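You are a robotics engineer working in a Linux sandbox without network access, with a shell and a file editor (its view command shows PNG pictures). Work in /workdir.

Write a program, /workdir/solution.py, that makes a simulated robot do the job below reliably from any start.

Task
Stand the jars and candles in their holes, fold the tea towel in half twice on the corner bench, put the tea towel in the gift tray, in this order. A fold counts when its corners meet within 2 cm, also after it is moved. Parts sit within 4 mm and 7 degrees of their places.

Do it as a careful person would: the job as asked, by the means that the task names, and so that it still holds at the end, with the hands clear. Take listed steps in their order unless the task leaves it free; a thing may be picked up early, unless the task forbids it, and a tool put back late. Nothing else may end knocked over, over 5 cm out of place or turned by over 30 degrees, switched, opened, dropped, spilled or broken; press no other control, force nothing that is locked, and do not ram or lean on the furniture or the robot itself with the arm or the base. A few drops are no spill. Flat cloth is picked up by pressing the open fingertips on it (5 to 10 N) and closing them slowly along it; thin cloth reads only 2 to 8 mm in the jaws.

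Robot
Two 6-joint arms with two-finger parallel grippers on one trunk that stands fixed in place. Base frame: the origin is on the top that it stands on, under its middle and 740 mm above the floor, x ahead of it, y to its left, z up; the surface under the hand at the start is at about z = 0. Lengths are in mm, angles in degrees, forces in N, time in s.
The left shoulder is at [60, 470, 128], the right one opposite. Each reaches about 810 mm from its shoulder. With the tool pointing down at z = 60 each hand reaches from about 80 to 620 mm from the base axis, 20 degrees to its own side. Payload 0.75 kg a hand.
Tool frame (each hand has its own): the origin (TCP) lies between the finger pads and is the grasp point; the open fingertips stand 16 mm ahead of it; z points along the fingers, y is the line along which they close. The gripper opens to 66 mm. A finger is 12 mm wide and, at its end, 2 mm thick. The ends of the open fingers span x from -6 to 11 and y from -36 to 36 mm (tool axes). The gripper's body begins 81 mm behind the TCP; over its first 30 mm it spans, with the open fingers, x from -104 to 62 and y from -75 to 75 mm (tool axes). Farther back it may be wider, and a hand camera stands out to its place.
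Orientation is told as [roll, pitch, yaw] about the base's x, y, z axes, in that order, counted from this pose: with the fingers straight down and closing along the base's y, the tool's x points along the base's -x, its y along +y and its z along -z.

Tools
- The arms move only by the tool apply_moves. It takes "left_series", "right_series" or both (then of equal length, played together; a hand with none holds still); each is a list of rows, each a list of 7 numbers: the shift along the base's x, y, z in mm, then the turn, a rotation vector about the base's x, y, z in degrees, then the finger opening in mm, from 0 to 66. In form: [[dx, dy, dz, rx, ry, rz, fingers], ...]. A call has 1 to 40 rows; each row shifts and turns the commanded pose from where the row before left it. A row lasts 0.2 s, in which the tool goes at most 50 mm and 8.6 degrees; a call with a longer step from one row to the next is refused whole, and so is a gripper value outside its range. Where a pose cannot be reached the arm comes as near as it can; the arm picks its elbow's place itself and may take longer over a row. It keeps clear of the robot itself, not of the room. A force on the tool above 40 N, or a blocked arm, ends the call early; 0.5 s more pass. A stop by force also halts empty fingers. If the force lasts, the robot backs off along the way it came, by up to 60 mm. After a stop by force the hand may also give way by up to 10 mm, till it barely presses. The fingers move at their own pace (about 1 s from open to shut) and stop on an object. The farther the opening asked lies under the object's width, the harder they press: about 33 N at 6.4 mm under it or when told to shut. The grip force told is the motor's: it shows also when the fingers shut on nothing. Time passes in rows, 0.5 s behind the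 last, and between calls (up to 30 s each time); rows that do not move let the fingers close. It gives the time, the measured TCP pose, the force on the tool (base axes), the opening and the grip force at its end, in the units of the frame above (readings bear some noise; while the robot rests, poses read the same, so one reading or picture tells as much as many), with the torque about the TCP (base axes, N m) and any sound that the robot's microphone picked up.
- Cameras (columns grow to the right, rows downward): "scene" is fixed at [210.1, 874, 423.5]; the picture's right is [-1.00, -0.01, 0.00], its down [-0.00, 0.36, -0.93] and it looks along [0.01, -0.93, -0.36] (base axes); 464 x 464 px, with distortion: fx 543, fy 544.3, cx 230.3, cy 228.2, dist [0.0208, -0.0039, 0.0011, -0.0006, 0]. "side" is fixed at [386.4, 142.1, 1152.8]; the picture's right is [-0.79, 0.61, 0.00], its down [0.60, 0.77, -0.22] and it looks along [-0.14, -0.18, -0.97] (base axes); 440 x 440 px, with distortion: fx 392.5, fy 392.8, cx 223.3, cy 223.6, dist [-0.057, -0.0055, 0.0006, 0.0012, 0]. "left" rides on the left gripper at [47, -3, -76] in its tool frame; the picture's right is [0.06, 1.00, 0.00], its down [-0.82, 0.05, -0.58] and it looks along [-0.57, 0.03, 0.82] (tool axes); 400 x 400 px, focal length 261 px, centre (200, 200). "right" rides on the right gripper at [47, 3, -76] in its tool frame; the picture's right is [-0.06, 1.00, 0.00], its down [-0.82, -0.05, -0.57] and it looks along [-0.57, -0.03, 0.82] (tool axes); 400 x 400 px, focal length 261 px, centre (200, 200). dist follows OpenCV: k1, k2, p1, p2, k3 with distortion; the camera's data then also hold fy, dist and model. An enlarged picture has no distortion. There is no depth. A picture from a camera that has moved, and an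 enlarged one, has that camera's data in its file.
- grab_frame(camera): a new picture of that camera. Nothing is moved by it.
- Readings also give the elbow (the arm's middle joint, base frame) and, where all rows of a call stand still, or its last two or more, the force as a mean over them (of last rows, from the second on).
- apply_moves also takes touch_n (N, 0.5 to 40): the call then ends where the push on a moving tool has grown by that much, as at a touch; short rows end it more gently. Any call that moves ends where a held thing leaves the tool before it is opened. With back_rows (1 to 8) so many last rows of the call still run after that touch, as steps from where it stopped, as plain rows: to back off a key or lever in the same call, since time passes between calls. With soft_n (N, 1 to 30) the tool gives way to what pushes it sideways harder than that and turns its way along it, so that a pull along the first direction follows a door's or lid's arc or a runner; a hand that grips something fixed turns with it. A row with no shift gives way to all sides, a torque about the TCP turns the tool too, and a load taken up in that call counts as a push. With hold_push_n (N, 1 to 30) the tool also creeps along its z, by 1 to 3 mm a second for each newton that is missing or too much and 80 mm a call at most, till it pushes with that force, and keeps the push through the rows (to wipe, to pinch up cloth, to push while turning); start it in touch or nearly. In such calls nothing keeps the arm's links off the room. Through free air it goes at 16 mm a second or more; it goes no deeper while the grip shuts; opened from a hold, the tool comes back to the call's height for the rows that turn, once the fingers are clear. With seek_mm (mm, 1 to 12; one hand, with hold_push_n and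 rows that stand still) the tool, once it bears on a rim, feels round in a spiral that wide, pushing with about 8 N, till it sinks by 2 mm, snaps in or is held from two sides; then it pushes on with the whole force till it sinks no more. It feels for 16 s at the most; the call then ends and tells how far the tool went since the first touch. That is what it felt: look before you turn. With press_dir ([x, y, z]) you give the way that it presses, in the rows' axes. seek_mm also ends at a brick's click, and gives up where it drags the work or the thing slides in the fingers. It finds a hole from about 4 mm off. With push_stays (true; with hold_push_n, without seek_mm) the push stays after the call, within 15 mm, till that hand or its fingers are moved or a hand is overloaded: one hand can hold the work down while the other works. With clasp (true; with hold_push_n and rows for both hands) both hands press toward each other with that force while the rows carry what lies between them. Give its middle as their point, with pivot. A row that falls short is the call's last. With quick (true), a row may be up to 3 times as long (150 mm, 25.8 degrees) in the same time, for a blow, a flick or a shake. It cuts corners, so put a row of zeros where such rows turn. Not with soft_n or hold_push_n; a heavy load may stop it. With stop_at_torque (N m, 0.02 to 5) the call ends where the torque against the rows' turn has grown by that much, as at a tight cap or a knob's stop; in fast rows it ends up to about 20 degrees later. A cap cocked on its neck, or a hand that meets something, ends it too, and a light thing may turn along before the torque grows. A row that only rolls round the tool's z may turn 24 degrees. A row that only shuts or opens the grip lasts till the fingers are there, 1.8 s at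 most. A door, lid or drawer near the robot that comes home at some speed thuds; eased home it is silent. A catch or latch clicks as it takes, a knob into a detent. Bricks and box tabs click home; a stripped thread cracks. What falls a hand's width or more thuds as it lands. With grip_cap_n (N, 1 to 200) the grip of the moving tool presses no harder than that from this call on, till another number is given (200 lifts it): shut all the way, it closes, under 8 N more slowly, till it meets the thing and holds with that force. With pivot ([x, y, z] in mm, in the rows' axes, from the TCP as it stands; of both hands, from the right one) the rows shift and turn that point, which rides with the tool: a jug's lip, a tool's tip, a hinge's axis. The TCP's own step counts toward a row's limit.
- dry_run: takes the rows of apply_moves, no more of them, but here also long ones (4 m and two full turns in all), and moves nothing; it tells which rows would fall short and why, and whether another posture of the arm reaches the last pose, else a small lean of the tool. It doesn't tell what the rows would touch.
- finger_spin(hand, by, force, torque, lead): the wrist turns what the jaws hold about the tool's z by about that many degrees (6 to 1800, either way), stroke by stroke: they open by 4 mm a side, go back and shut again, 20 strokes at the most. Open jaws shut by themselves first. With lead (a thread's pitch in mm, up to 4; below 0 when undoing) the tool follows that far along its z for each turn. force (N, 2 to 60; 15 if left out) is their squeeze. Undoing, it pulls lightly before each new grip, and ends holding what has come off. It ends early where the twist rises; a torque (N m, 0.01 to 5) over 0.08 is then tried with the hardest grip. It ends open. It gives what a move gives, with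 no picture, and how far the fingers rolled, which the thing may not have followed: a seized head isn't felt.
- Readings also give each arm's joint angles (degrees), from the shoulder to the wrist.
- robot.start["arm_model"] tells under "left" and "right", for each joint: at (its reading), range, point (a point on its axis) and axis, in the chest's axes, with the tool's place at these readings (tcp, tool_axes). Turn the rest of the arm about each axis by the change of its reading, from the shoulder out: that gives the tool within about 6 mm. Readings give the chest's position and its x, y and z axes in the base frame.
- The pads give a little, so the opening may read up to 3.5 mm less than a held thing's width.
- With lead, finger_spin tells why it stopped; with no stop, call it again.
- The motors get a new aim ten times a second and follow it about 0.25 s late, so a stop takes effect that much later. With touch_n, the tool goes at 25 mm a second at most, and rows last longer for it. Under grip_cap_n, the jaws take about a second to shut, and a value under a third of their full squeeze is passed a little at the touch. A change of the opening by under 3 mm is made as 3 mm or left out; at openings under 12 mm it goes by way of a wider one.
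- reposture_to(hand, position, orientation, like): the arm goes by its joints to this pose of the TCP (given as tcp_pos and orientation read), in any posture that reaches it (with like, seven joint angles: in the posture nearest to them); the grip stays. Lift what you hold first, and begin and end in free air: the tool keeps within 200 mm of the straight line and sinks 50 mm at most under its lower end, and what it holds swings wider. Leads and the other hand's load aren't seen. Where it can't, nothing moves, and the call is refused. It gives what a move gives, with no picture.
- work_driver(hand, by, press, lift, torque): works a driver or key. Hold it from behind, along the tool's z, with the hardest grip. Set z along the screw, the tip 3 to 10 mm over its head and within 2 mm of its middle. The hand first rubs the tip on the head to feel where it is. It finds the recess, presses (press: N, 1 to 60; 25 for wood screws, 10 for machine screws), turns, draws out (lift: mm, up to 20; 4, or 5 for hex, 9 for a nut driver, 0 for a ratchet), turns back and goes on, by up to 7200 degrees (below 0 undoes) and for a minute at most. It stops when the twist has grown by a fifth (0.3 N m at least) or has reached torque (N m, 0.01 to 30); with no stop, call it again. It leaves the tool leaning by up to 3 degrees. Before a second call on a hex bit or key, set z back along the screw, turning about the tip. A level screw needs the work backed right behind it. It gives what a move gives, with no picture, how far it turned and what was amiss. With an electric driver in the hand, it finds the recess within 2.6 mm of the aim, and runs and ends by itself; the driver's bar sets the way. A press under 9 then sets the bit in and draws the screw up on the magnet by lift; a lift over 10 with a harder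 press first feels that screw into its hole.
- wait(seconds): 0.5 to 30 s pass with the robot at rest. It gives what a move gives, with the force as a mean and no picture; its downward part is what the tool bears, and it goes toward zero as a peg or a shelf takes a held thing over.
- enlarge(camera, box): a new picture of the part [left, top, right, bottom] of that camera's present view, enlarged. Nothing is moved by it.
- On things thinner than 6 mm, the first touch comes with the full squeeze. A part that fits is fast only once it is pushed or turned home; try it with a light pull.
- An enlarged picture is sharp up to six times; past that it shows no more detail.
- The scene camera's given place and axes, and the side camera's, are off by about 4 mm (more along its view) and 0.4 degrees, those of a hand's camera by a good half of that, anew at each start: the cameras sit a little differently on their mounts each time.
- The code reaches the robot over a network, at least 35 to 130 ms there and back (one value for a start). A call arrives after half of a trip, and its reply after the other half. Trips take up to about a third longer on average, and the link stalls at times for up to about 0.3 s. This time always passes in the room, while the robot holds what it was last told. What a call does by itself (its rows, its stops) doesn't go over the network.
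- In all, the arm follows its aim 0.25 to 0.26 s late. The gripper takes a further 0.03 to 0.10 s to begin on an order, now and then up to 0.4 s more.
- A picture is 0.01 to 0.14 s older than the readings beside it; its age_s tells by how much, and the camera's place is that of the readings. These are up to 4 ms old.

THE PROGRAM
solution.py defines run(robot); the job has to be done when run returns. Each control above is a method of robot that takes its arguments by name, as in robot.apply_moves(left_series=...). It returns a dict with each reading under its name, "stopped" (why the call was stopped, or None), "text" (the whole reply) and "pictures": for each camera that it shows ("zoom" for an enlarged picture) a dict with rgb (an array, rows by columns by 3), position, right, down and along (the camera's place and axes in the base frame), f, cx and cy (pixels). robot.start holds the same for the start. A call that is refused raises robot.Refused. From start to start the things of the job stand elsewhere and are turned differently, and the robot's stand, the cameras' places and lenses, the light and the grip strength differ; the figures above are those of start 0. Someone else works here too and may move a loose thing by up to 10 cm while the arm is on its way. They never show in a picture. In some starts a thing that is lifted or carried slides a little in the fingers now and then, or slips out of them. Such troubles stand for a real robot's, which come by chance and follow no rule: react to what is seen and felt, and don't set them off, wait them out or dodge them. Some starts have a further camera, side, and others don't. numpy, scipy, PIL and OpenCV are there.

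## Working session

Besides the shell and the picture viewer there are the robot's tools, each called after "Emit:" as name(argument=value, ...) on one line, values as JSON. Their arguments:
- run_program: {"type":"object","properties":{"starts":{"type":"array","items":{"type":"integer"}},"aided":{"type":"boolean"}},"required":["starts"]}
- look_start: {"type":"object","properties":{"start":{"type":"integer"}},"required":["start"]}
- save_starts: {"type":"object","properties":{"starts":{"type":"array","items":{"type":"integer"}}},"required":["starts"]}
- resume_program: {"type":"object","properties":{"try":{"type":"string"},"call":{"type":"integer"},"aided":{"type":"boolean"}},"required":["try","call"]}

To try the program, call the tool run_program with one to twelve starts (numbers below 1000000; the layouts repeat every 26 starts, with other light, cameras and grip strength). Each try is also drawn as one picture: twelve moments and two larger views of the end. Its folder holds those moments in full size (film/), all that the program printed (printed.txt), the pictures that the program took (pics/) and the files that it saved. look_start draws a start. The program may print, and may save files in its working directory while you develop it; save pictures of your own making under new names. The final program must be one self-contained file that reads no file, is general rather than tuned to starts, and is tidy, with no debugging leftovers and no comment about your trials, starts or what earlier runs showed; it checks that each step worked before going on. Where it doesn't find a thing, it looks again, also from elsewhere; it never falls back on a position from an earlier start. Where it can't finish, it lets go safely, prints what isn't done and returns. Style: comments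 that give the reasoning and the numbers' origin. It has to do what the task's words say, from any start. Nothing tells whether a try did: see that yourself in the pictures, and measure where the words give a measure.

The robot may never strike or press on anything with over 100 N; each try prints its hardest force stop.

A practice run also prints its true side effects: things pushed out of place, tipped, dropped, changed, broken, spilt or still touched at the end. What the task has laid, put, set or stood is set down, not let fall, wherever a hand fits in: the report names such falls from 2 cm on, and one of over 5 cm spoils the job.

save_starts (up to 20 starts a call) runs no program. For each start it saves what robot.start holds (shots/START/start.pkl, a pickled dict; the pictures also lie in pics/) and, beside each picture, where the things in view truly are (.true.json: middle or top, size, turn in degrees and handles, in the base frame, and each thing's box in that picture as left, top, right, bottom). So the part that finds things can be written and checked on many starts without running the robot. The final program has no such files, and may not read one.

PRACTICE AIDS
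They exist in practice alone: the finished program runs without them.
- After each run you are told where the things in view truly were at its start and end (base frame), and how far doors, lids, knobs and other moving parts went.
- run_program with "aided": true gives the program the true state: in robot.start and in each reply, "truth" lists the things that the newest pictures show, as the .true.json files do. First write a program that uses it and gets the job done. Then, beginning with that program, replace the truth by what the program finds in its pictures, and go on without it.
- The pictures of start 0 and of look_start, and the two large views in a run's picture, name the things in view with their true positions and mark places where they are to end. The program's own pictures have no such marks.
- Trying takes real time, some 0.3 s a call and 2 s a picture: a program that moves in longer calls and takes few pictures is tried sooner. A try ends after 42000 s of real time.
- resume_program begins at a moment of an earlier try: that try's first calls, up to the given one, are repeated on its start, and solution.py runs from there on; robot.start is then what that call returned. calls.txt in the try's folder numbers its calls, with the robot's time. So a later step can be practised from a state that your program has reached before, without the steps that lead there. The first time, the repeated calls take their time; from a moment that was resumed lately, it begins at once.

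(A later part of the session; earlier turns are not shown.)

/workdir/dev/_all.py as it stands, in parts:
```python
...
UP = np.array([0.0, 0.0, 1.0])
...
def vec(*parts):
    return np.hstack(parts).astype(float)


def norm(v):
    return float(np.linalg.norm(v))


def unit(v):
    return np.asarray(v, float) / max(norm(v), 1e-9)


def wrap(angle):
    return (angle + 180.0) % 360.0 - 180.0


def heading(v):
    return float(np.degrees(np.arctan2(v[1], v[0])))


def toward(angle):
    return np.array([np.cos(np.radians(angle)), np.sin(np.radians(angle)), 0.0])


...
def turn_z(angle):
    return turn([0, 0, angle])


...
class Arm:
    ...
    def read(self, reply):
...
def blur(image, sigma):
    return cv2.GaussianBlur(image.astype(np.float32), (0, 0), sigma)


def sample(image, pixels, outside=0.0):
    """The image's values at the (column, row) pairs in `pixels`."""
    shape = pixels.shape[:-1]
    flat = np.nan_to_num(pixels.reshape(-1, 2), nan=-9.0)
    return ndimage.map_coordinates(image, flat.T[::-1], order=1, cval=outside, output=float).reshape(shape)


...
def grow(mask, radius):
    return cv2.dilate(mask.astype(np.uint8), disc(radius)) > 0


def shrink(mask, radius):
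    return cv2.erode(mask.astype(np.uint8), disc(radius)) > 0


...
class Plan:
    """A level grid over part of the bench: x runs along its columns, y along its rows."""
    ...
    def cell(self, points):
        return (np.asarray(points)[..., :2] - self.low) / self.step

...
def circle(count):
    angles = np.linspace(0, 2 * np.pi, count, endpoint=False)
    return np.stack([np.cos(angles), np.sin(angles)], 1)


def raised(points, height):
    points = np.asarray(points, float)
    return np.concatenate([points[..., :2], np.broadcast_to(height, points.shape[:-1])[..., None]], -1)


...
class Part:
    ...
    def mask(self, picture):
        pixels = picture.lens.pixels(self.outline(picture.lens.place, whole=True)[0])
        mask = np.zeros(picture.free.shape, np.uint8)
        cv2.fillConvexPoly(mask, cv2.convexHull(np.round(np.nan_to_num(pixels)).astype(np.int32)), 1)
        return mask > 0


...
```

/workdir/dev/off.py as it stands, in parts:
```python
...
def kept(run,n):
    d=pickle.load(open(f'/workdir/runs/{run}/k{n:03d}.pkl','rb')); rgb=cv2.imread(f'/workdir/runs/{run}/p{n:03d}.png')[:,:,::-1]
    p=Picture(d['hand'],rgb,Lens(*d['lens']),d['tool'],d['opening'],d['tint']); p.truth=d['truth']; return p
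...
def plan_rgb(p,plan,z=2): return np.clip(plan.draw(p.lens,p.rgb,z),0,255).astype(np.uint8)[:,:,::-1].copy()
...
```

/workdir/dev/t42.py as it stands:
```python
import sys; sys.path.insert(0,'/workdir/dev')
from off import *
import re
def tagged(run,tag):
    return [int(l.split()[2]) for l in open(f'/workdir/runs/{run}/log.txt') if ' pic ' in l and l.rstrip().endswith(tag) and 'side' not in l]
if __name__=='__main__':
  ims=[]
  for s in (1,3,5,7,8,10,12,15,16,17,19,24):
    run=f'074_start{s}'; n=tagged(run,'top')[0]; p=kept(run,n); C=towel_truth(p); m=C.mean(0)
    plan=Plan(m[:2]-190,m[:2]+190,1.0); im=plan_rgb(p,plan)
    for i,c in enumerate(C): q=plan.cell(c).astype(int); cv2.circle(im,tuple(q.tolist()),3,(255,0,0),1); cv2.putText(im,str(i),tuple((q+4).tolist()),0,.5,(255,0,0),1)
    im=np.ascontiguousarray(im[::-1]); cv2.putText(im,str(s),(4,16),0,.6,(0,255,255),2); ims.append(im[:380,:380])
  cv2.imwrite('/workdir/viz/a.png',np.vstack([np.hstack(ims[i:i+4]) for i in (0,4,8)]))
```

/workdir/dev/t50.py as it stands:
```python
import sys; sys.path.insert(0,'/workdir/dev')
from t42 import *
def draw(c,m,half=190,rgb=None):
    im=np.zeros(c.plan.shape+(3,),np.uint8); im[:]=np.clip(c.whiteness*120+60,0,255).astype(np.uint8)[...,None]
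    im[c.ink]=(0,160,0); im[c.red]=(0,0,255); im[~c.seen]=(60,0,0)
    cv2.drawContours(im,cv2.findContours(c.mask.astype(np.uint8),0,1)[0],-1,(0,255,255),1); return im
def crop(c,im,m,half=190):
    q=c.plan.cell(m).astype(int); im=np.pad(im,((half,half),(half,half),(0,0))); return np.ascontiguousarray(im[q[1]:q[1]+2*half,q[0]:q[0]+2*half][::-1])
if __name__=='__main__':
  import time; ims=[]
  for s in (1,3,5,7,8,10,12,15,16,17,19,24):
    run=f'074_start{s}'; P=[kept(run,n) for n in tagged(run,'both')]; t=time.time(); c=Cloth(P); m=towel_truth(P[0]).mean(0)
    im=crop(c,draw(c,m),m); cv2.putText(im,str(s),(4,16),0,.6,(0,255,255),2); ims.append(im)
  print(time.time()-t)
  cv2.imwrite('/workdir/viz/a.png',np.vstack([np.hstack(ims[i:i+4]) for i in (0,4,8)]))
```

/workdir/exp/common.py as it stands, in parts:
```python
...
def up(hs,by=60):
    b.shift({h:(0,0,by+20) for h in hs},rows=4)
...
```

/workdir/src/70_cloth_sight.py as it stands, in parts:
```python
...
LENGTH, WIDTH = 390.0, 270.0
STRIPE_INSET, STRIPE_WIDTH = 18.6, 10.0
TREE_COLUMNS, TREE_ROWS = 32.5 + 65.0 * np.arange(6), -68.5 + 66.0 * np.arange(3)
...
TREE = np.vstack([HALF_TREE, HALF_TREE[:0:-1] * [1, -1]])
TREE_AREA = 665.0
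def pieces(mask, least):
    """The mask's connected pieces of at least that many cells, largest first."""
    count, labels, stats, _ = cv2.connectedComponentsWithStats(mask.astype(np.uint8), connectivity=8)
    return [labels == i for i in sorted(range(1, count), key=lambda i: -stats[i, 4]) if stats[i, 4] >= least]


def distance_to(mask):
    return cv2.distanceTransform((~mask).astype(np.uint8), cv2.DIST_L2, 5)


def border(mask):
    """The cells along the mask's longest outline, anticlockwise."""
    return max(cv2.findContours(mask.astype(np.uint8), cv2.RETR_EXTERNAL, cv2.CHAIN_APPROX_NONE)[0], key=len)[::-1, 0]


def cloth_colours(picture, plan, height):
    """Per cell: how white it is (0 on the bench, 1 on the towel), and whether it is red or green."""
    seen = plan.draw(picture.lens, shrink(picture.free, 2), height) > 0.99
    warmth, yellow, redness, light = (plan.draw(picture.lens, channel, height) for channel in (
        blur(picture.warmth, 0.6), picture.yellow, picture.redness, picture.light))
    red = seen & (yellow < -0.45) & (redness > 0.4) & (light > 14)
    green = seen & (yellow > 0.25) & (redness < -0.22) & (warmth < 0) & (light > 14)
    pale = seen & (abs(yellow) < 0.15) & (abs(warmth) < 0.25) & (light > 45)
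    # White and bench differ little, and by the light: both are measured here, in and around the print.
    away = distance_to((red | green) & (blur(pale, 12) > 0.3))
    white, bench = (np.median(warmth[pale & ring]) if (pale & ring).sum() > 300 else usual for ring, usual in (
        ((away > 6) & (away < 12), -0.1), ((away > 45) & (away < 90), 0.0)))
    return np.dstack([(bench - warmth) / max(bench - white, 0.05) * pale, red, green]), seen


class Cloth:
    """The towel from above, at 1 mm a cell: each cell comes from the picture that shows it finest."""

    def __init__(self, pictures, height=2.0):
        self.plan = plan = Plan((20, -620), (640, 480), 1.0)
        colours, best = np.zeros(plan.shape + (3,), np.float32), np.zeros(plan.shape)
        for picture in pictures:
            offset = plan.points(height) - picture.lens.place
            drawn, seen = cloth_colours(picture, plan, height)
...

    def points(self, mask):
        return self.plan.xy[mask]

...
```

View /workdir/viz/a.png

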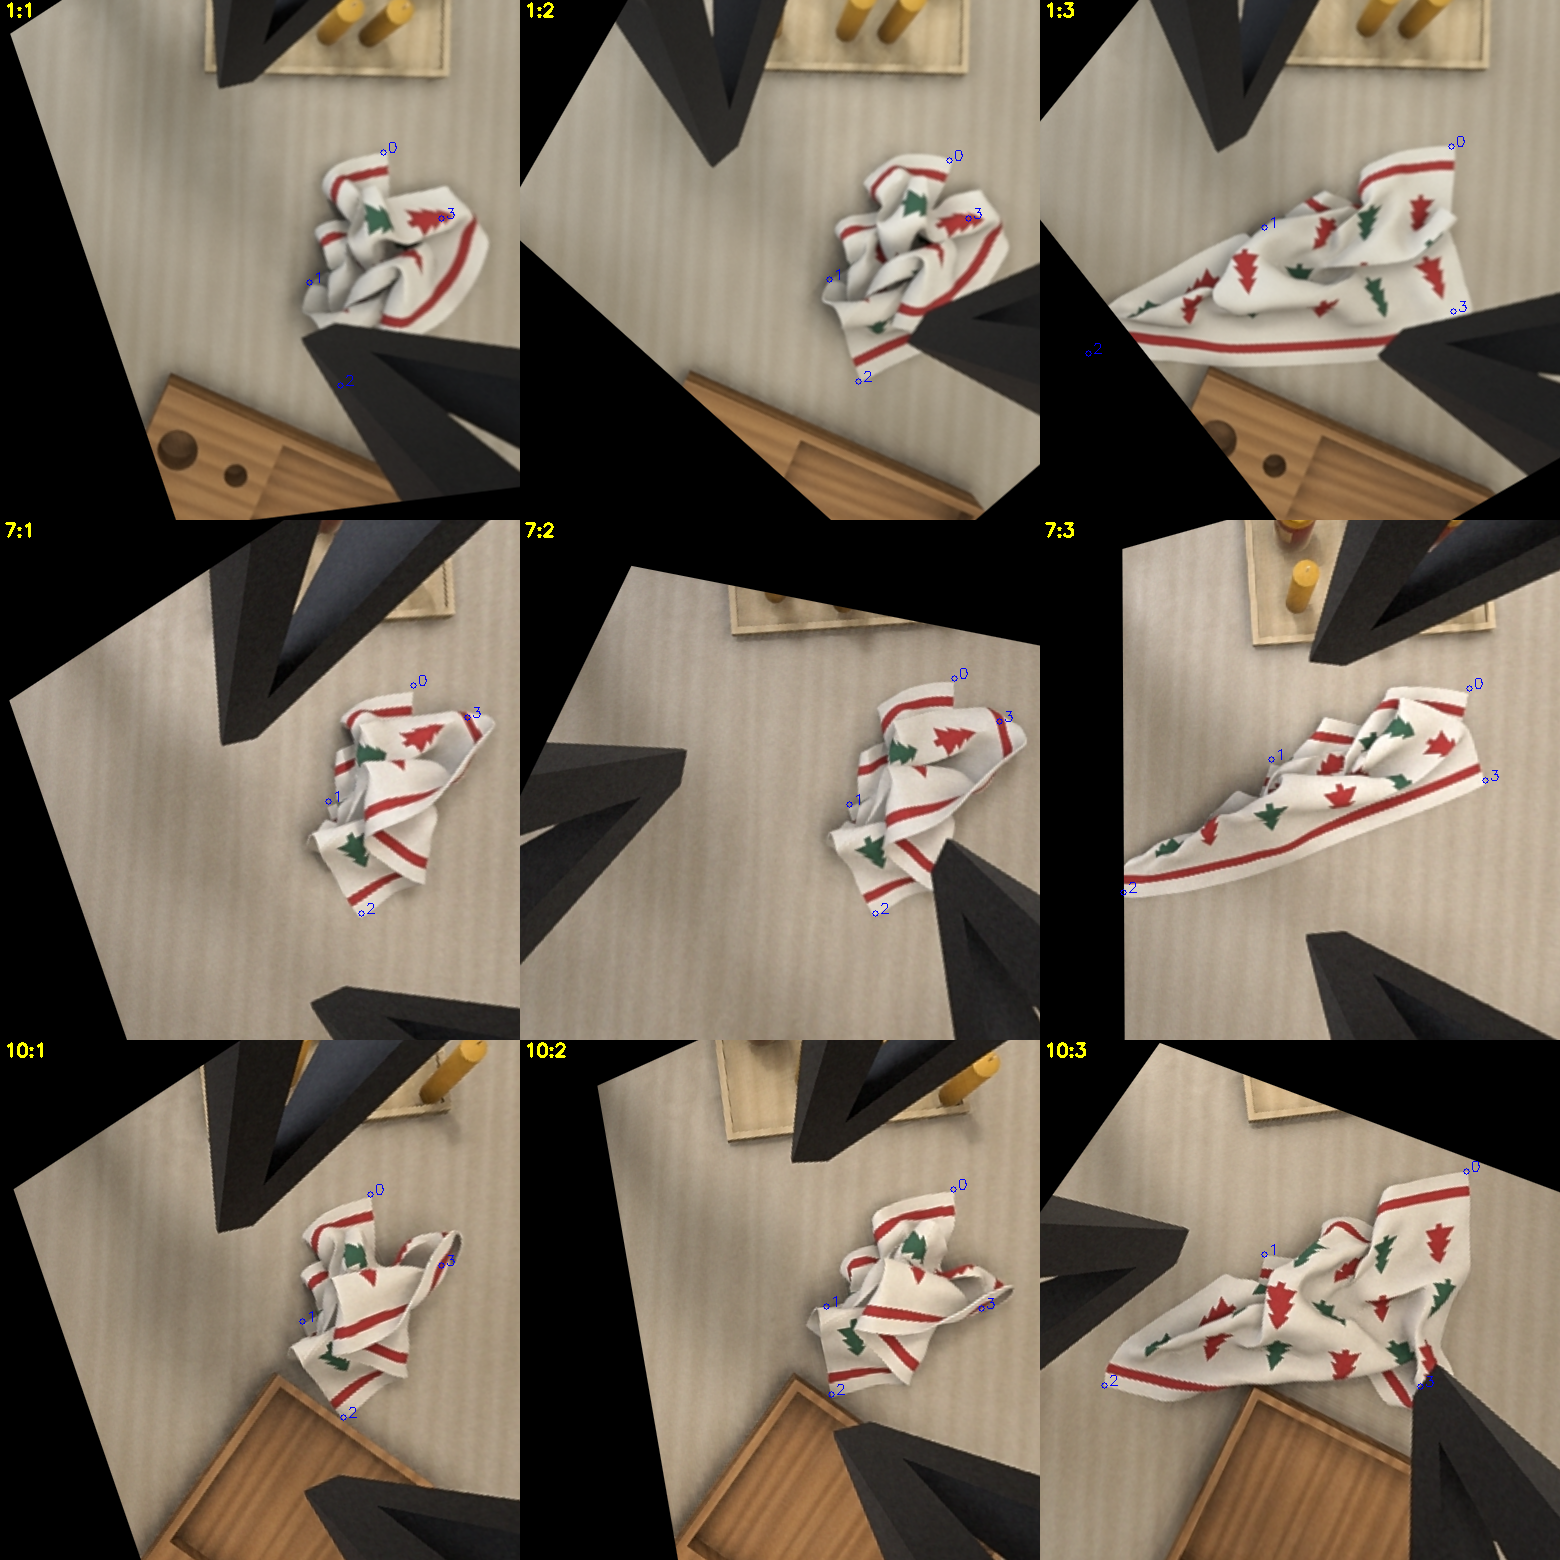

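```bash
cd /workdir/dev; cat > t52.py <<'E'
from t50 import *
ims=[]
for s in (3,5,12,15,16,17,19,24):
    run=f'074_start{s}'; P=[kept(run,n) for t in ('top','both','board') for n in tagged(run,t)]
    plan=Plan((60,-420),(620,420),1.5); im=np.zeros(plan.shape+(3,),np.uint8); done=np.zeros(plan.shape,bool)
    for p in P:
        seen=plan.draw(p.lens,shrink(p.free,3),2)>.99; im[seen&~done]=plan_rgb(p,plan)[seen&~done]; done|=seen
    for x in range(100,620,100): im[:,int((x-60)/1.5)]=(255,150,0)
    for y in range(-400,420,100): im[int((y+420)/1.5)]=(255,150,0) if y else (0,0,255)
    im=np.ascontiguousarray(im[::-1]); cv2.putText(im,str(s),(4,16),0,.6,(0,255,255),2); ims.append(im)
cv2.imwrite('/workdir/viz/a.png',np.vstack([np.hstack(ims[i:i+4]) for i in (0,4)]))
E
python3 t52.py
```

```text
(no output)
```

View /workdir/viz/a.png

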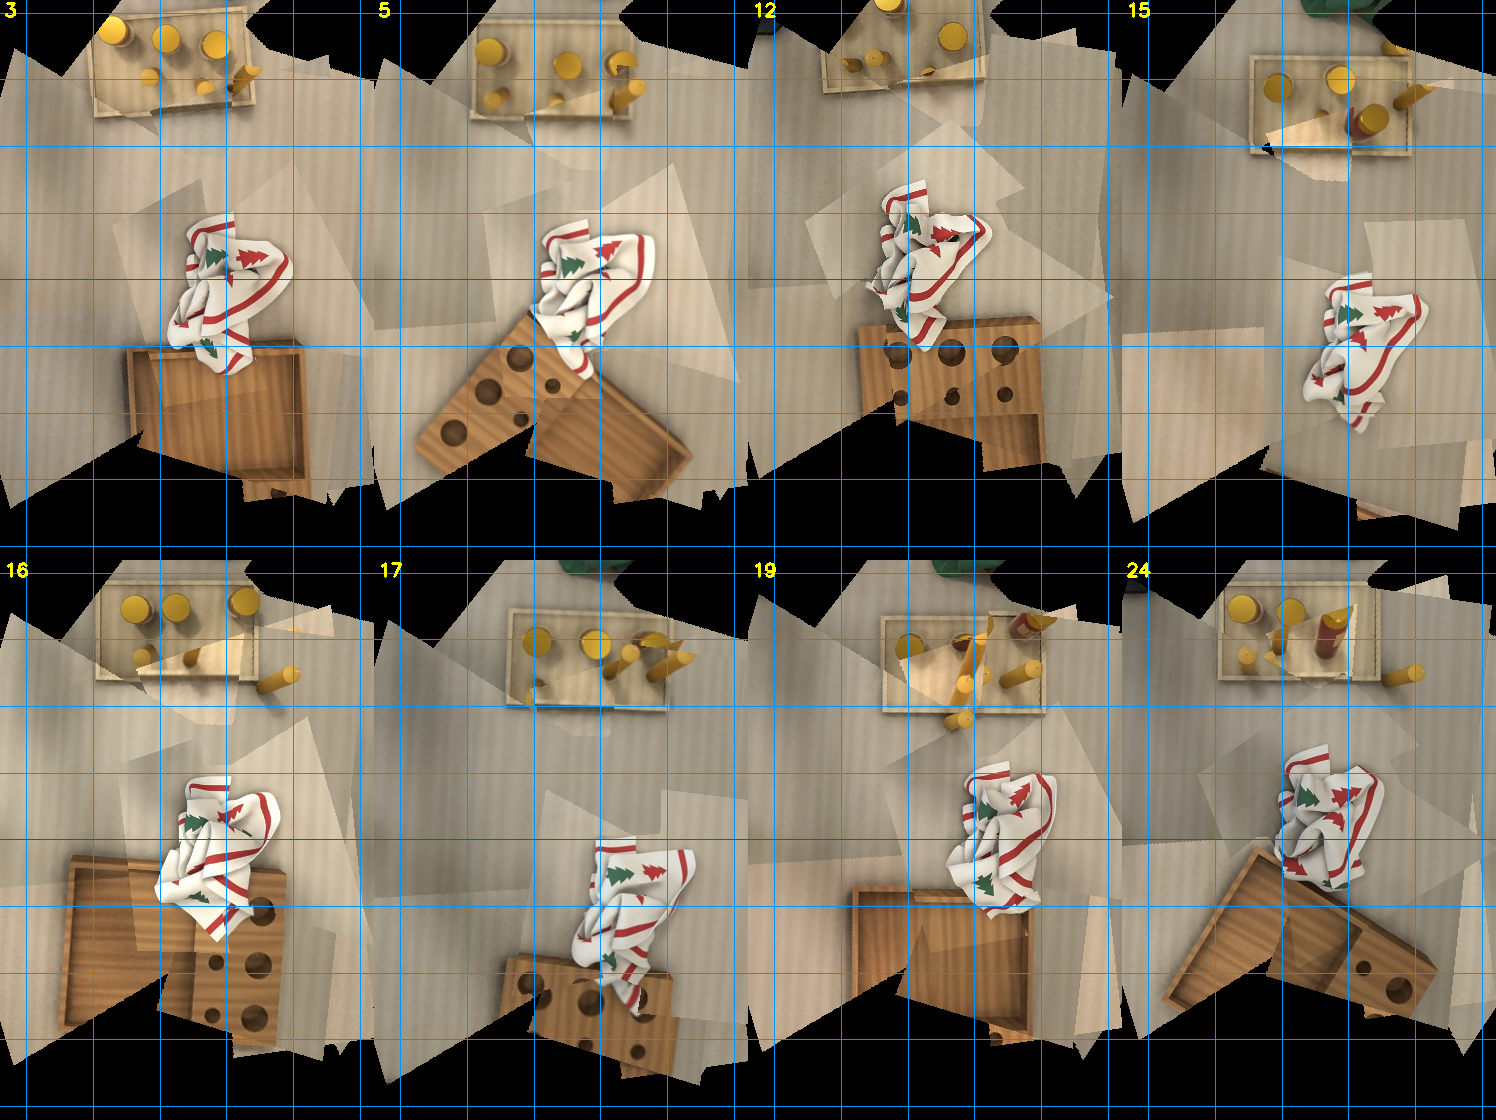

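```bash
cd /workdir; cat dev/t42.py | head -20; ls runs/078_start2/k*.pkl | wc -l; grep pic runs/078_start2/log.txt | head -20; for r in 046 048 050 053 056 083; do ls runs/${r}_start2/k*.pkl 2>/dev/null | wc -l; done; sed -n 1,235p src/60_parts.py | grep -n "def \|class \|^[A-Z_]* *=" ; grep -n "def \|class " src/55_parts_sight.py
```

```text
import sys; sys.path.insert(0,'/workdir/dev')
from off import *
import re
def tagged(run,tag):
    return [int(l.split()[2]) for l in open(f'/workdir/runs/{run}/log.txt') if ' pic ' in l and l.rstrip().endswith(tag) and 'side' not in l]
if __name__=='__main__':
  ims=[]
  for s in (1,3,5,7,8,10,12,15,16,17,19,24):
    run=f'074_start{s}'; n=tagged(run,'top')[0]; p=kept(run,n); C=towel_truth(p); m=C.mean(0)
    plan=Plan(m[:2]-190,m[:2]+190,1.0); im=plan_rgb(p,plan)
    for i,c in enumerate(C): q=plan.cell(c).astype(int); cv2.circle(im,tuple(q.tolist()),3,(255,0,0),1); cv2.putText(im,str(i),tuple((q+4).tolist()),0,.5,(255,0,0),1)
    im=np.ascontiguousarray(im[::-1]); cv2.putText(im,str(s),(4,16),0,.6,(0,255,255),2); ims.append(im[:380,:380])
  cv2.imwrite('/workdir/viz/a.png',np.vstack([np.hstack(ims[i:i+4]) for i in (0,4,8)]))
5
#1 pic 1 {'camera': 'side'} 
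#3 pic 2 {'camera': 'left'} both
#4 pic 3 {'camera': 'right'} both
#5 pic 4 {'camera': 'left', 'box': [126, 103, 269, 246]} zoom
#6 pic 5 {'camera': 'right', 'box': [127, 103, 271, 247]} zoom
#9 pic 6 {'camera': 'left', 'box': [114, 45, 277, 208]} close
0
0
0
0
0
0
7:HANDOVER = vec(170, 40, 0)
9:GRIP_HEIGHT = {JAR: 39.0, CANDLE: 44.0}
10:PAD = vec(3.0, 0, 0)
11:CARRY_HEIGHT = 165.0
13:BOARD_VIEWS = [(LEFT, (330, 330, 380), (350, 290, 30)), (LEFT, (400, 250, 340), (450, 230, 30)),
15:STRAY_VIEWS = [(LEFT, (200, 130, 360), (190, 30, 30)), (LEFT, (320, 170, 360), (380, 70, 30)),
20:def finger_clearance(place, axes, opening, others):
31:def roomiest_yaw(hand, place, opening, others):
33:    def score(yaw):
42:def nearest(parts, kind, place, within):
47:class Goods:
50:    def __init__(self, body, eyes):
53:    def view(self, hand, eye, target, roll=0):
57:    def holds(self, hand, kind):
60:    def in_hand(self, kind, picture):
64:    def pick(self, hand, part, others, level=3.0):
88:    def let_go(self, hand, kind):
95:    def put_down(self, hand, kind, spot):
112:    def insert(self, kind, hole, others):
123:        def pose(tilt, inside, height):
129:        def depth():
168:    def look_at_holes(self):
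189:    def find(self, kinds, views):
203:    def bring(self, part, others, hole, seated):
220:    def stand_all(self):
233:def upright_axes(held, yaw):
12:class Part:
15:    def __init__(self, kind, foot, axis=UP):
19:    def at(self, height):
22:    def outline(self, eye, count=16, whole=False):
51:    def mask(self, picture):
58:def fit_part(picture, changed, spread, spans, held=False):
64:    def outline(x):
68:    def measure(pixels, normals, span):
78:def standing_parts(picture, level=3.0):
92:        def cover(mask):
111:def outline_match(picture, gold, part):
121:def held_part(picture, kind, grip_height):
126:    def changed(x):
130:    def score(x):
145:def golden_top(picture, part):
```

```bash
cd /workdir; python3 - <<'E'
s=open('src/70_cloth_sight.py').read()
s=s[:s.index("    def points(self, mask):")]
s+='''    def at(self, mask, points):
        return sample(mask.astype(np.float32), self.plan.cell(points))

    @property
    def middle(self):
        return vec(self.plan.xy[self.mask].mean(0), 0)

    @property
    def rim(self):
        return raised(self.plan.place(border(self.mask)), 0)

    @property
    def whole(self):
        return self.mask.any() and not (grow(self.mask, 5) & ~self.seen).any()

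    def trees(self):
        """Place and heading of each tree that shows whole and undistorted, so on flat cloth."""
        stencil = Plan((-45, -45), (45, 45), 0.5)
        shape = cv2.fillPoly(np.zeros(stencil.shape, np.float32), [stencil.cell(TREE).round().astype(np.int32)], 1)
        found = []
        for piece in pieces(self.ink, 0.7 * TREE_AREA):
            points = self.plan.xy[piece]
            if len(points) > 1.5 * TREE_AREA:
                continue
            middle = points.mean(0)
            inside = lambda angle: sample(shape, stencil.cell((points - middle) @ turn_z(angle)[:2, :2])).sum()
            angle = max(range(0, 360, 6), key=inside)
            angle = max(range(angle - 4, angle + 5), key=inside)
            if inside(angle) > 0.7 * (len(points) + TREE_AREA - inside(angle)):
                found.append((vec(middle, 0), angle))
        return found

    def trace_stripe(self, start, way):
        """The stripe's middle line in steps of 5 mm, as far as it is even and nearly straight."""
        line, offsets, red = [start], np.arange(-12, 12.1, 0.5), self.red.astype(np.float32)
        while len(line) < LENGTH / 5:
            ahead, across = line[-1] + 5 * way, np.cross(UP, way)
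            runs, _ = ndimage.label(sample(red, self.plan.cell(ahead + offsets[:, None] * across)) > 0.5)
            run = offsets[runs == runs[len(runs) // 2]]
            if not runs[len(runs) // 2] or abs(np.ptp(run) - STRIPE_WIDTH) > 3.5 or abs(run.mean()) > 2:
                break
            line.append(ahead + run.mean() * across)
            way = unit(2 * way + unit(line[-1] - line[max(len(line) - 4, 0)]))
        return np.array(line)

    def corners(self):
        """The corners that lie open: a stripe ends square at the outline, with its hem beside it."""
        found = []
        for touch in pieces(self.red & grow(~self.mask, 3), 6):
            end = self.plan.xy[touch].mean(0)
            near = self.plan.xy[self.red & (np.linalg.norm(self.plan.xy - end, axis=2) < 16)]
            if len(near) < 80 or np.linalg.norm(self.plan.xy[touch] - end, axis=1).max() > 9:
                continue
            line = self.trace_stripe(vec(end, 0), vec(unit(near.mean(0) - end), 0))
            if len(line) < 6:
                continue
            way = unit(line[5] - line[1])
            line[0] = line[1] - 6.5 * way
            for side in (1, -1):
                inward = side * np.cross(UP, way)
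                cloth = lambda u, v: self.at(self.mask, line[0] + np.outer(u, way) + np.outer(v, inward)).mean()
                steps = np.linspace(0, 1, 5)
                if (min(cloth(8 + 15 * steps, [-11] * 5), cloth(10 + 12 * steps, [24] * 5)) > 0.7
                        and max(cloth(4 + 15 * steps, [-25] * 5), cloth([-6] * 5, 8 - 24 * steps)) < 0.3):
                    found.append(Corner(line, side))
        return found


class Corner:
    """A corner with its stripe; `side` is 1 if the towel lies to the left of that stripe, else -1."""

    def __init__(self, line, side):
        self.line, self.side, self.length = line, side, 5.0 * (len(line) - 1)

    def way(self, u=20.0):
        return unit(self.at(u + 15) - self.at(max(u - 15, 5)))

    def at(self, u, inward=0.0):
        place = vec([np.interp(u, 5.0 * np.arange(len(self.line)), column) for column in self.line.T])
        return place + (inward * self.side * np.cross(UP, self.way(u)) if inward else 0)


class Layer:
    """A flat stretch of the towel in its own measures: u from one end, v from its middle line."""

    def __init__(self, own, places):
        self.own, self.places = own, places
        a, b = own - own.mean(0), (places - places.mean(0))[:, :2]
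        self.angle = heading(((a * b).sum(), (a[:, 0] * b[:, 1] - a[:, 1] * b[:, 0]).sum()))
        self.u, self.v = toward(self.angle), toward(self.angle + 90)
        self.origin = places.mean(0) - own.mean(0) @ [self.u, self.v]
        self.misfit = places - self.origin - own @ [self.u, self.v]

    def at(self, u, v):
        """Where that point of the cloth lies, going mostly by the trees nearest to it."""
        own = np.stack(np.broadcast_arrays(u, v), -1)
        weights = (((own[..., None, :] - self.own) ** 2).sum(-1) + 30 ** 2) ** -2.0
        return self.origin + own @ [self.u, self.v] + weights @ self.misfit / weights.sum(-1)[..., None]


def top_layers(cloth):
    """The largest set of trees that stand as printed, as a layer counted from either of its ends."""
    trees = cloth.trees()
    places = np.array([place for place, _ in trees])
    pitch = vec(np.diff(TREE_COLUMNS)[0], np.diff(TREE_ROWS)[0])
    best = []
    for first, (_, angle) in enumerate(trees):
        alike = np.array([abs(wrap(other - angle)) < 15 for _, other in trees])
        grid, across = {first: np.zeros(2)}, angle
        # Grown from tree to neighbouring tree, so that a slight bend does not add up.
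        for _ in range(6):
            for known, new in product(list(grid), np.flatnonzero(alike)):
                step = (places[new] - places[known]) @ np.array([toward(across - 90), toward(across)]).T
                cells = np.round(step / pitch)
                if new not in grid and abs(cells).max() == 1 and norm(step - cells * pitch) < 6 + 2 * (len(grid) < 2):
                    grid[new] = grid[known] + cells
            if len(grid) > 1:
                across = Layer(np.array(list(grid.values())) * pitch, places[list(grid)]).angle + 90
        best = max(best, list(grid.items()), key=len)
    if len(best) < 2:
        return []
    cells, places = np.array([cell for _, cell in best]), places[[index for index, _ in best]]
    cells -= cells.min(0)
    if cells[:, 1].max() > 2:
        return []

    def stripes_shown(layer):
        return sum(cloth.at(cloth.red, layer.at(np.arange(10, 180, 5), side * (WIDTH / 2 - STRIPE_INSET))).mean()
                   for side in (1, -1))

    layers = []
    for sign, columns in ((1, cells[:, 0]), (-1, cells[:, 0].max() - cells[:, 0])):
        layers.append(max((Layer(np.c_[TREE_COLUMNS[0] + columns * pitch[0], sign * TREE_ROWS[cells[:, 1].astype(int) + row]],
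                                 places) for row in range(3 - int(cells[:, 1].max()))), key=stripes_shown))
    return layers
'''
open('src/70_cloth_sight.py','w').write(s)
E
cat > dev/t53.py <<'E'
from t50 import *
def show(c,m,half=260,label=''):
    im=draw(c,m); P=lambda p:tuple(c.plan.cell(p).round().astype(int).tolist())
    for p,a in c.trees(): cv2.arrowedLine(im,P(p),P(p+25*toward(a)),(255,255,0),2)
    Cs=c.corners()
    for k in Cs:
        cv2.polylines(im,[c.plan.cell(k.line).round().astype(np.int32)],False,(0,255,255),2); cv2.circle(im,P(k.at(0)),6,(255,0,0) if k.side>0 else (255,0,255),2)
    for l in top_layers(c)[:2]:
        if len(l.own)>2: cv2.polylines(im,[c.plan.cell(l.at([100,0,0,100],[135,135,-135,-135])).round().astype(np.int32)],False,(255,128,0),1)
    im=crop(c,im,m,half); cv2.putText(im,label,(4,16),0,.6,(0,255,255),2); return im
def sheet(ims,cols,size=None):
    if size: ims=[cv2.resize(i,(size,size),interpolation=cv2.INTER_AREA) for i in ims]
    ims=ims+[ims[0]*0]*(-len(ims)%cols); cv2.imwrite('/workdir/viz/a.png',np.vstack([np.hstack(ims[i:i+cols]) for i in range(0,len(ims),cols)]))
if __name__=='__main__':
    import time; ims=[]
    for run,ns in [(f'074_start{s}',tagged(f'074_start{s}','both')) for s in (1,3,5,7,8,10,12,15,16,17,19,24)]+[('084_start1',[3]),('084_start7',[3]),('084_start10',[3]),('078_start2',[2,3])]:
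        P=[kept(run,n) for n in ns]; t=time.time(); c=Cloth(P); t1=time.time(); ims.append(show(c,c.middle,200,run)); print(run,round(t1-t,1),round(time.time()-t1,1),c.whole,[(k.side,k.length) for k in c.corners()])
    sheet(ims,4,380)
E
cd dev; python3 t53.py
```

```text
074_start1 0.4 0.1 True [(1, 40.0), (1, 30.0), (-1, 30.0)]
074_start3 0.4 0.1 True [(1, 45.0)]
074_start5 0.3 0.2 True []
074_start7 0.4 0.1 True [(1, 30.0), (1, 35.0)]
074_start8 0.3 0.1 True [(1, 35.0), (1, 65.0)]
074_start10 0.3 0.1 True [(1, 45.0)]
074_start12 0.3 0.1 True [(1, 40.0), (1, 40.0)]
074_start15 0.4 0.1 True [(1, 40.0)]
074_start16 0.4 0.1 True [(1, 55.0), (1, 70.0), (1, 35.0)]
074_start17 0.4 0.1 True [(1, 45.0), (-1, 50.0), (1, 50.0)]
074_start19 0.4 0.2 True [(1, 30.0), (-1, 35.0)]
074_start24 0.5 0.1 True [(1, 30.0)]
084_start1 0.2 0.1 False [(1, 235.0), (-1, 235.0), (1, 60.0)]
084_start7 0.2 0.1 False [(-1, 145.0), (-1, 30.0)]
084_start10 0.2 0.2 False [(1, 85.0), (1, 80.0)]
078_start2 0.4 0.2 True [(-1, 40.0), (1, 245.0), (1, 285.0), (-1, 285.0)]
```

View /workdir/viz/a.png

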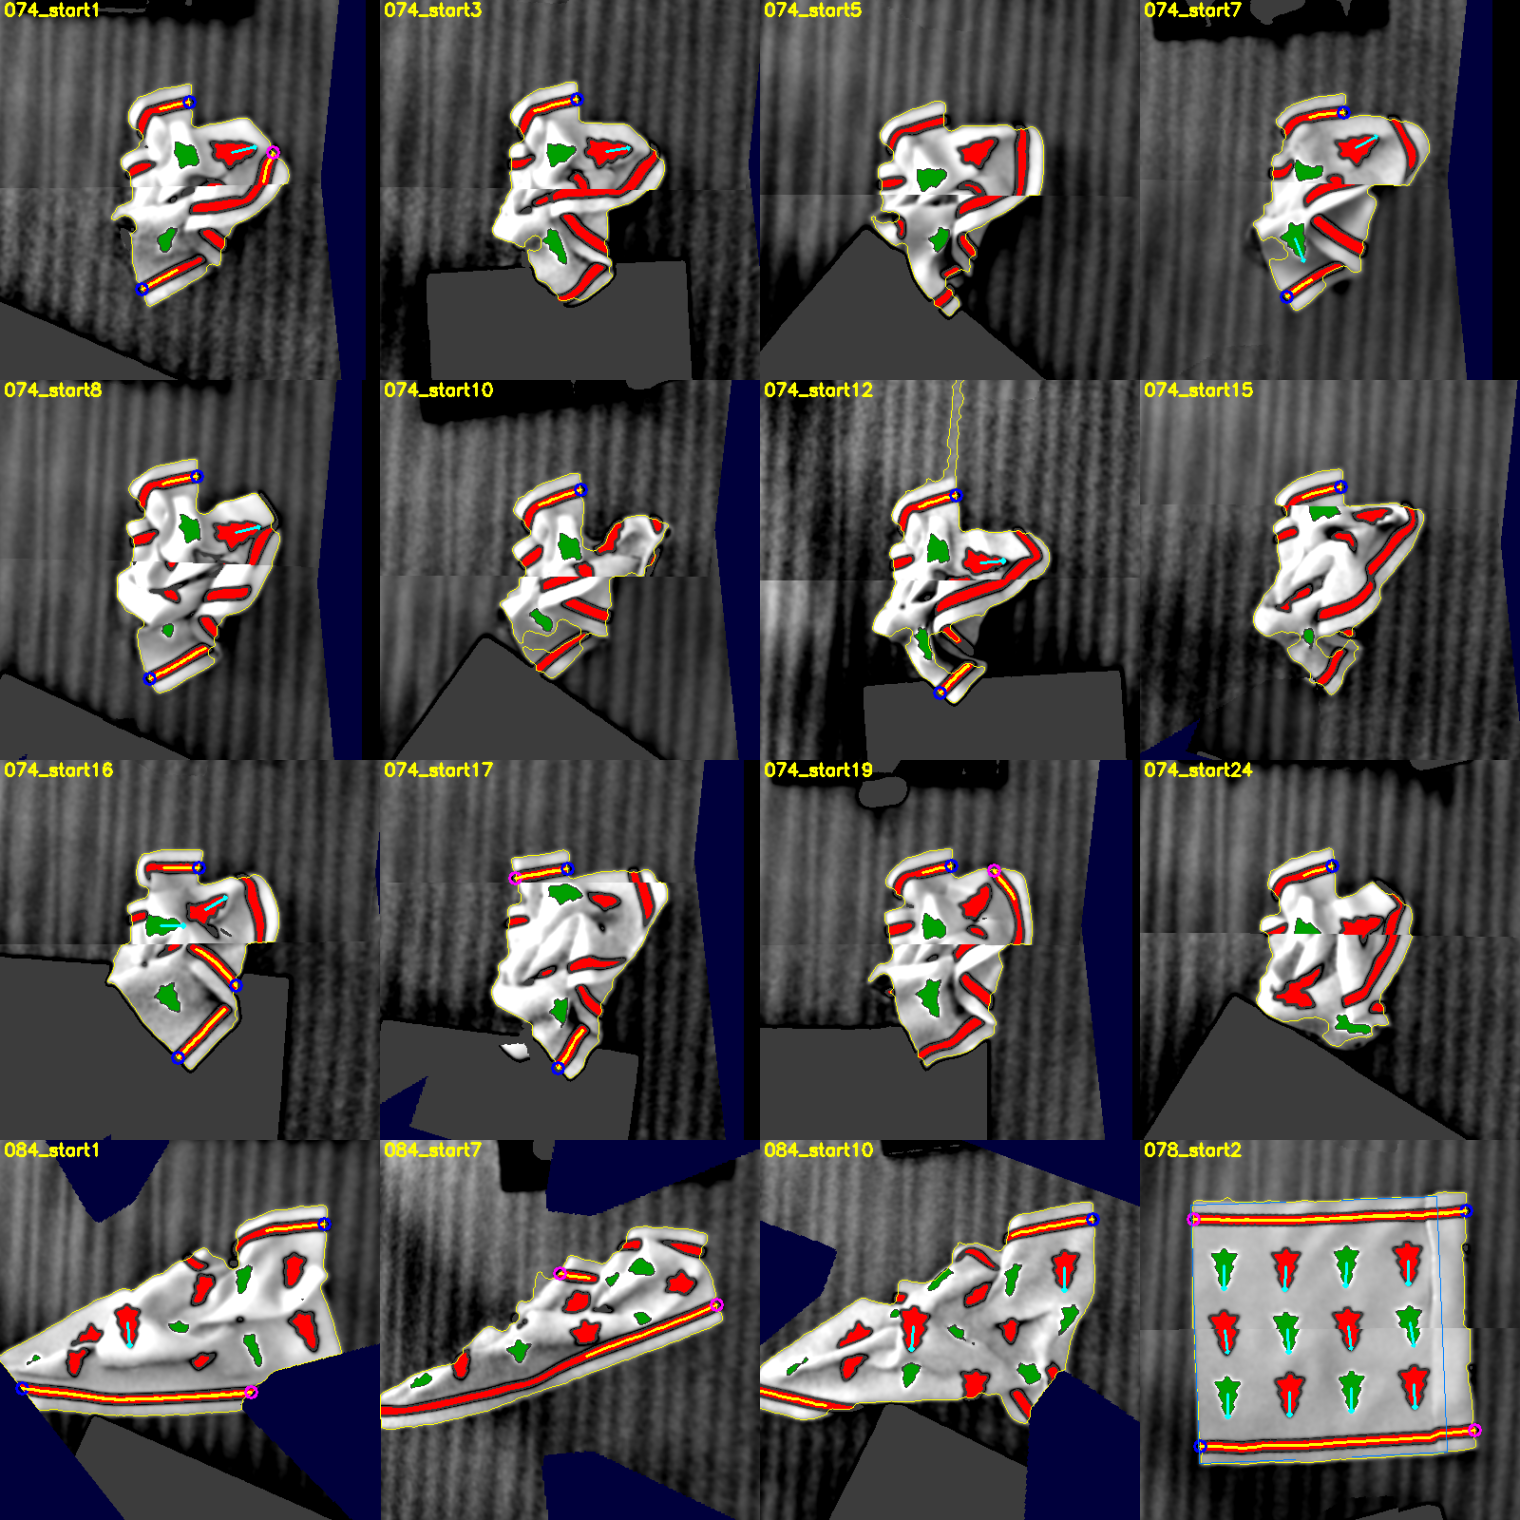

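```bash
cd /workdir; python3 - <<'E'
s=open('src/70_cloth_sight.py').read()
a=s.index("    # White and bench differ little"); b=s.index("class Cloth:")
s=s[:a]+'''    # White and bench differ little, and by the light: both are measured here, in and around the
    # print, from which no white lies farther than 40 mm.
    away = distance_to((red | green) & (blur(pale, 12) > 0.3))
    plain = pale & (away > 40) & (abs(warmth) < 0.09)
    cooler = smooth_mean(warmth, plain, 40) - warmth
    white = pale & (away > 6) & (away < 12)
    contrast = max(np.median(cooler[white]), 0.05) if white.sum() > 300 else 0.1
    return np.dstack([cooler / contrast * (pale & (away < 50)), red, green]), seen


'''+s[b:]
s=s.replace('''def cloth_colours(''','''def smooth_mean(image, weight, sigma):
    """The weighted mean around each cell; worked out at an eighth of the size, for speed."""
    small = lambda full: blur(cv2.resize(full.astype(np.float32), None, fx=1 / 8, fy=1 / 8,
                                         interpolation=cv2.INTER_AREA), sigma / 8)
    return cv2.resize(small(image * weight) / (small(weight) + 1e-4), image.shape[::-1])


def cloth_colours(''')
s=s.replace("cloth([-6] * 5, 8 - 24 * steps)) < 0.3):","cloth([-6] * 5, -16 * steps)) < 0.3):")
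s=s.replace("self.red & grow(~self.mask, 3), 6)","self.red & grow(self.seen & ~self.mask, 3), 6)")
open('src/70_cloth_sight.py','w').write(s)
E
cd dev; python3 t53.py | cut -d' ' -f1,4-; cd ..; sed -n 1,60p src/60_parts.py; sed -n 165,235p src/60_parts.py
```

```text
074_start1 True [(1, 30.0), (1, 40.0), (-1, 30.0)]
074_start3 True [(1, 50.0), (1, 45.0)]
074_start5 True []
074_start7 True [(1, 30.0), (1, 35.0)]
074_start8 True [(1, 35.0), (1, 65.0)]
074_start10 True [(1, 45.0)]
074_start12 True [(1, 40.0), (1, 40.0)]
074_start15 True [(1, 40.0)]
074_start16 True [(1, 70.0), (1, 35.0)]
074_start17 True [(1, 45.0), (-1, 50.0), (1, 50.0)]
074_start19 True [(1, 30.0), (-1, 35.0)]
074_start24 True [(1, 30.0)]
084_start1 False [(1, 65.0)]
084_start7 False [(-1, 145.0), (-1, 30.0)]
084_start10 False [(1, 85.0), (1, 80.0)]
078_start2 True [(-1, 40.0), (1, 285.0), (1, 245.0), (-1, 285.0)]


# ---------------------------------------------------------------- standing the jars and candles in their holes

# Neither arm reaches both the board and the tray, so the left hand stands each part on the bench
# near the robot, where the right hand takes it over.
HANDOVER = vec(170, 40, 0)
# The TCP's height over a part's foot: the pads lie on the jar's shoulder and the candle's upper third.
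GRIP_HEIGHT = {JAR: 39.0, CANDLE: 44.0}
PAD = vec(3.0, 0, 0)
CARRY_HEIGHT = 165.0
# The hand, its camera's place and what it looks at, in the search for parts.
BOARD_VIEWS = [(LEFT, (330, 330, 380), (350, 290, 30)), (LEFT, (400, 250, 340), (450, 230, 30)),
               (LEFT, (260, 300, 360), (260, 260, 30)), (LEFT, (340, 400, 360), (380, 400, 30))]
STRAY_VIEWS = [(LEFT, (200, 130, 360), (190, 30, 30)), (LEFT, (320, 170, 360), (380, 70, 30)),
               (RIGHT, (220, -230, 360), (220, -160, 30)), (RIGHT, (370, -250, 340), (430, -150, 30)),
               (RIGHT, (330, -450, 360), (370, -480, 30))]


def finger_clearance(place, axes, opening, others):
    """The least gap between the open fingers and other parts; a finger thickens toward the hand."""
    gaps = [99.0]
    for part in others:
        height = np.clip(part.at(part.height)[2] + 4 - (place[2] - FINGERTIP), 0, 80)
        own = (vec(part.foot[:2], place[2]) - place) @ axes - PAD
        half = vec(7 + 0.33 * height, 1.5 + 0.23 * height)
        gaps.append(box_distance(vec(own[0], abs(own[1]) - opening / 2 - half[1]), half) - part.radius)
    return min(gaps)


def roomiest_yaw(hand, place, opening, others):
    """The yaw for working at `place` from above that is within reach and clears `others`, and its score."""
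    def score(yaw):
        margin = min(joint_margin(hand, place + rise * UP, tool_axes(yaw)) for rise in (0, 80))
        room = finger_clearance(place, tool_axes(yaw), opening, others)
        return 20 * min(margin - 3, 0) + 5 * min(room, 12) - 0.1 * abs(joints(hand, place, tool_axes(yaw))[5])

    yaw = max(range(0, 360, 10), key=score)
    return yaw, score(yaw)


def nearest(parts, kind, place, within):
    parts = [part for part in parts if part.kind == kind and norm((part.foot - place)[:2]) < within]
    return min(parts, key=lambda part: norm((part.foot - place)[:2]), default=None)


class Goods:
    """Brings the jars and candles from wherever they stand into the tray's holes."""

    def __init__(self, body, eyes):
        self.body, self.eyes = body, eyes

    def view(self, hand, eye, target, roll=0):
        self.body.travel({hand: view_pose(hand, vec(eye), vec(target), roll)}, opening=66)
        return self.eyes.look(hand)

    def holds(self, hand, kind):
        return abs(self.body.arm[hand].opening - (2 * PART_RADIUS[kind] - 2)) < 4

    def in_hand(self, kind, picture):
            body.move(RIGHT, *pose(tilt, 4, 50), speed=80)
        return False

    def look_at_holes(self):
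        """The parts that stand in holes, and the empty holes; finds the tray anew if it has been moved."""
        eyes = self.eyes
        for _ in range(3):
            middle = eyes.tray.to_base(vec(0, 90), TRAY_TOP)
            eye = middle - 30 * toward(heading(middle - SHOULDER[RIGHT])) + 290 * UP
            rows = [eyes.tray.to_base(at, 70) for _, at in HOLES]
            poses = [looking_at(RIGHT, eye, middle, facing) for facing in range(0, 360, 10)]
            pose = max(poses, key=lambda pose: 20 * min(joint_margin(RIGHT, *pose) - 3, 0)
                       + min(eyes.room_in_view(RIGHT, pose, rows), 40) - 0.1 * abs(joints(RIGHT, *pose)[5]))
            self.body.travel({RIGHT: pose}, opening=66)
            picture = eyes.look(RIGHT)
            eyes.survey.loosen_tray(4, 1.5)
            if eyes.track_tray(picture):
                parts = [Part(kind, eyes.tray.to_base(at, TRAY_FLOOR)) for kind, at in HOLES]
                filled = [golden_top(picture, part) > 0.6 for part in parts]
                return ([part for part, full in zip(parts, filled) if full],
                        [hole for hole, full in zip(HOLES, filled) if not full])
            locate_tray(self.body, eyes)
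        raise Trouble("the tray's holes are not to be seen")

    def find(self, kinds, views):
        """A part of one of these kinds that is not in a hole, and the parts around it."""
        for roll in (0, 70):
            for hand, eye, target in views:
                seen = standing_parts(self.view(hand, eye, target, roll))
                choices = [(part, [other for other in seen if other is not part]) for part in seen
                           if part.kind in kinds and self.eyes.tray.distance(part.foot) > 0]
                if choices:
                    return max(choices, key=lambda choice: roomiest_yaw(
                        hand, choice[0].at(GRIP_HEIGHT[choice[0].kind]), 2 * choice[0].radius + 20, choice[1])[1])
                if hand == RIGHT or target[1] < 150:
                    self.body.park([hand])
        raise Trouble("no further jar or candle is to be seen")

    def bring(self, part, others, hole, seated):
        """Takes a part from where it stands into a hole; says whether that worked."""
        if part.foot[1] > 90:
            self.body.park([RIGHT])
            brought = self.pick(LEFT, part, others) and self.put_down(LEFT, part.kind, HANDOVER)
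            if not brought:
                return False
            part, others = Part(part.kind, HANDOVER), []
        self.body.park([LEFT], opening=66)
        if not self.pick(RIGHT, part, others):
            return False
        if self.insert(part.kind, hole, seated):
            return True
        if self.holds(RIGHT, part.kind):
            self.put_down(RIGHT, part.kind, HANDOVER)
        return False

    def stand_all(self):
        tidy = True
        for _ in range(16):
            seated, empty = self.look_at_holes()
            if not empty:
                return
            # After a mishap a part may stand anywhere on the way, and must not be left in the way.
            part, others = self.find({kind for kind, _ in empty},
                                     BOARD_VIEWS + STRAY_VIEWS if tidy else STRAY_VIEWS + BOARD_VIEWS)
            tidy = self.bring(part, others, next(at for kind, at in empty if kind == part.kind), seated)
        raise Trouble("not all jars and candles stand in their holes")


def upright_axes(held, yaw):
    """Tool axes that hold the part upright, however it has tilted in the fingers."""
    return tool_axes(yaw) @ turn_y(np.degrees(np.arctan2(held.axis[0], -held.axis[2])))
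```

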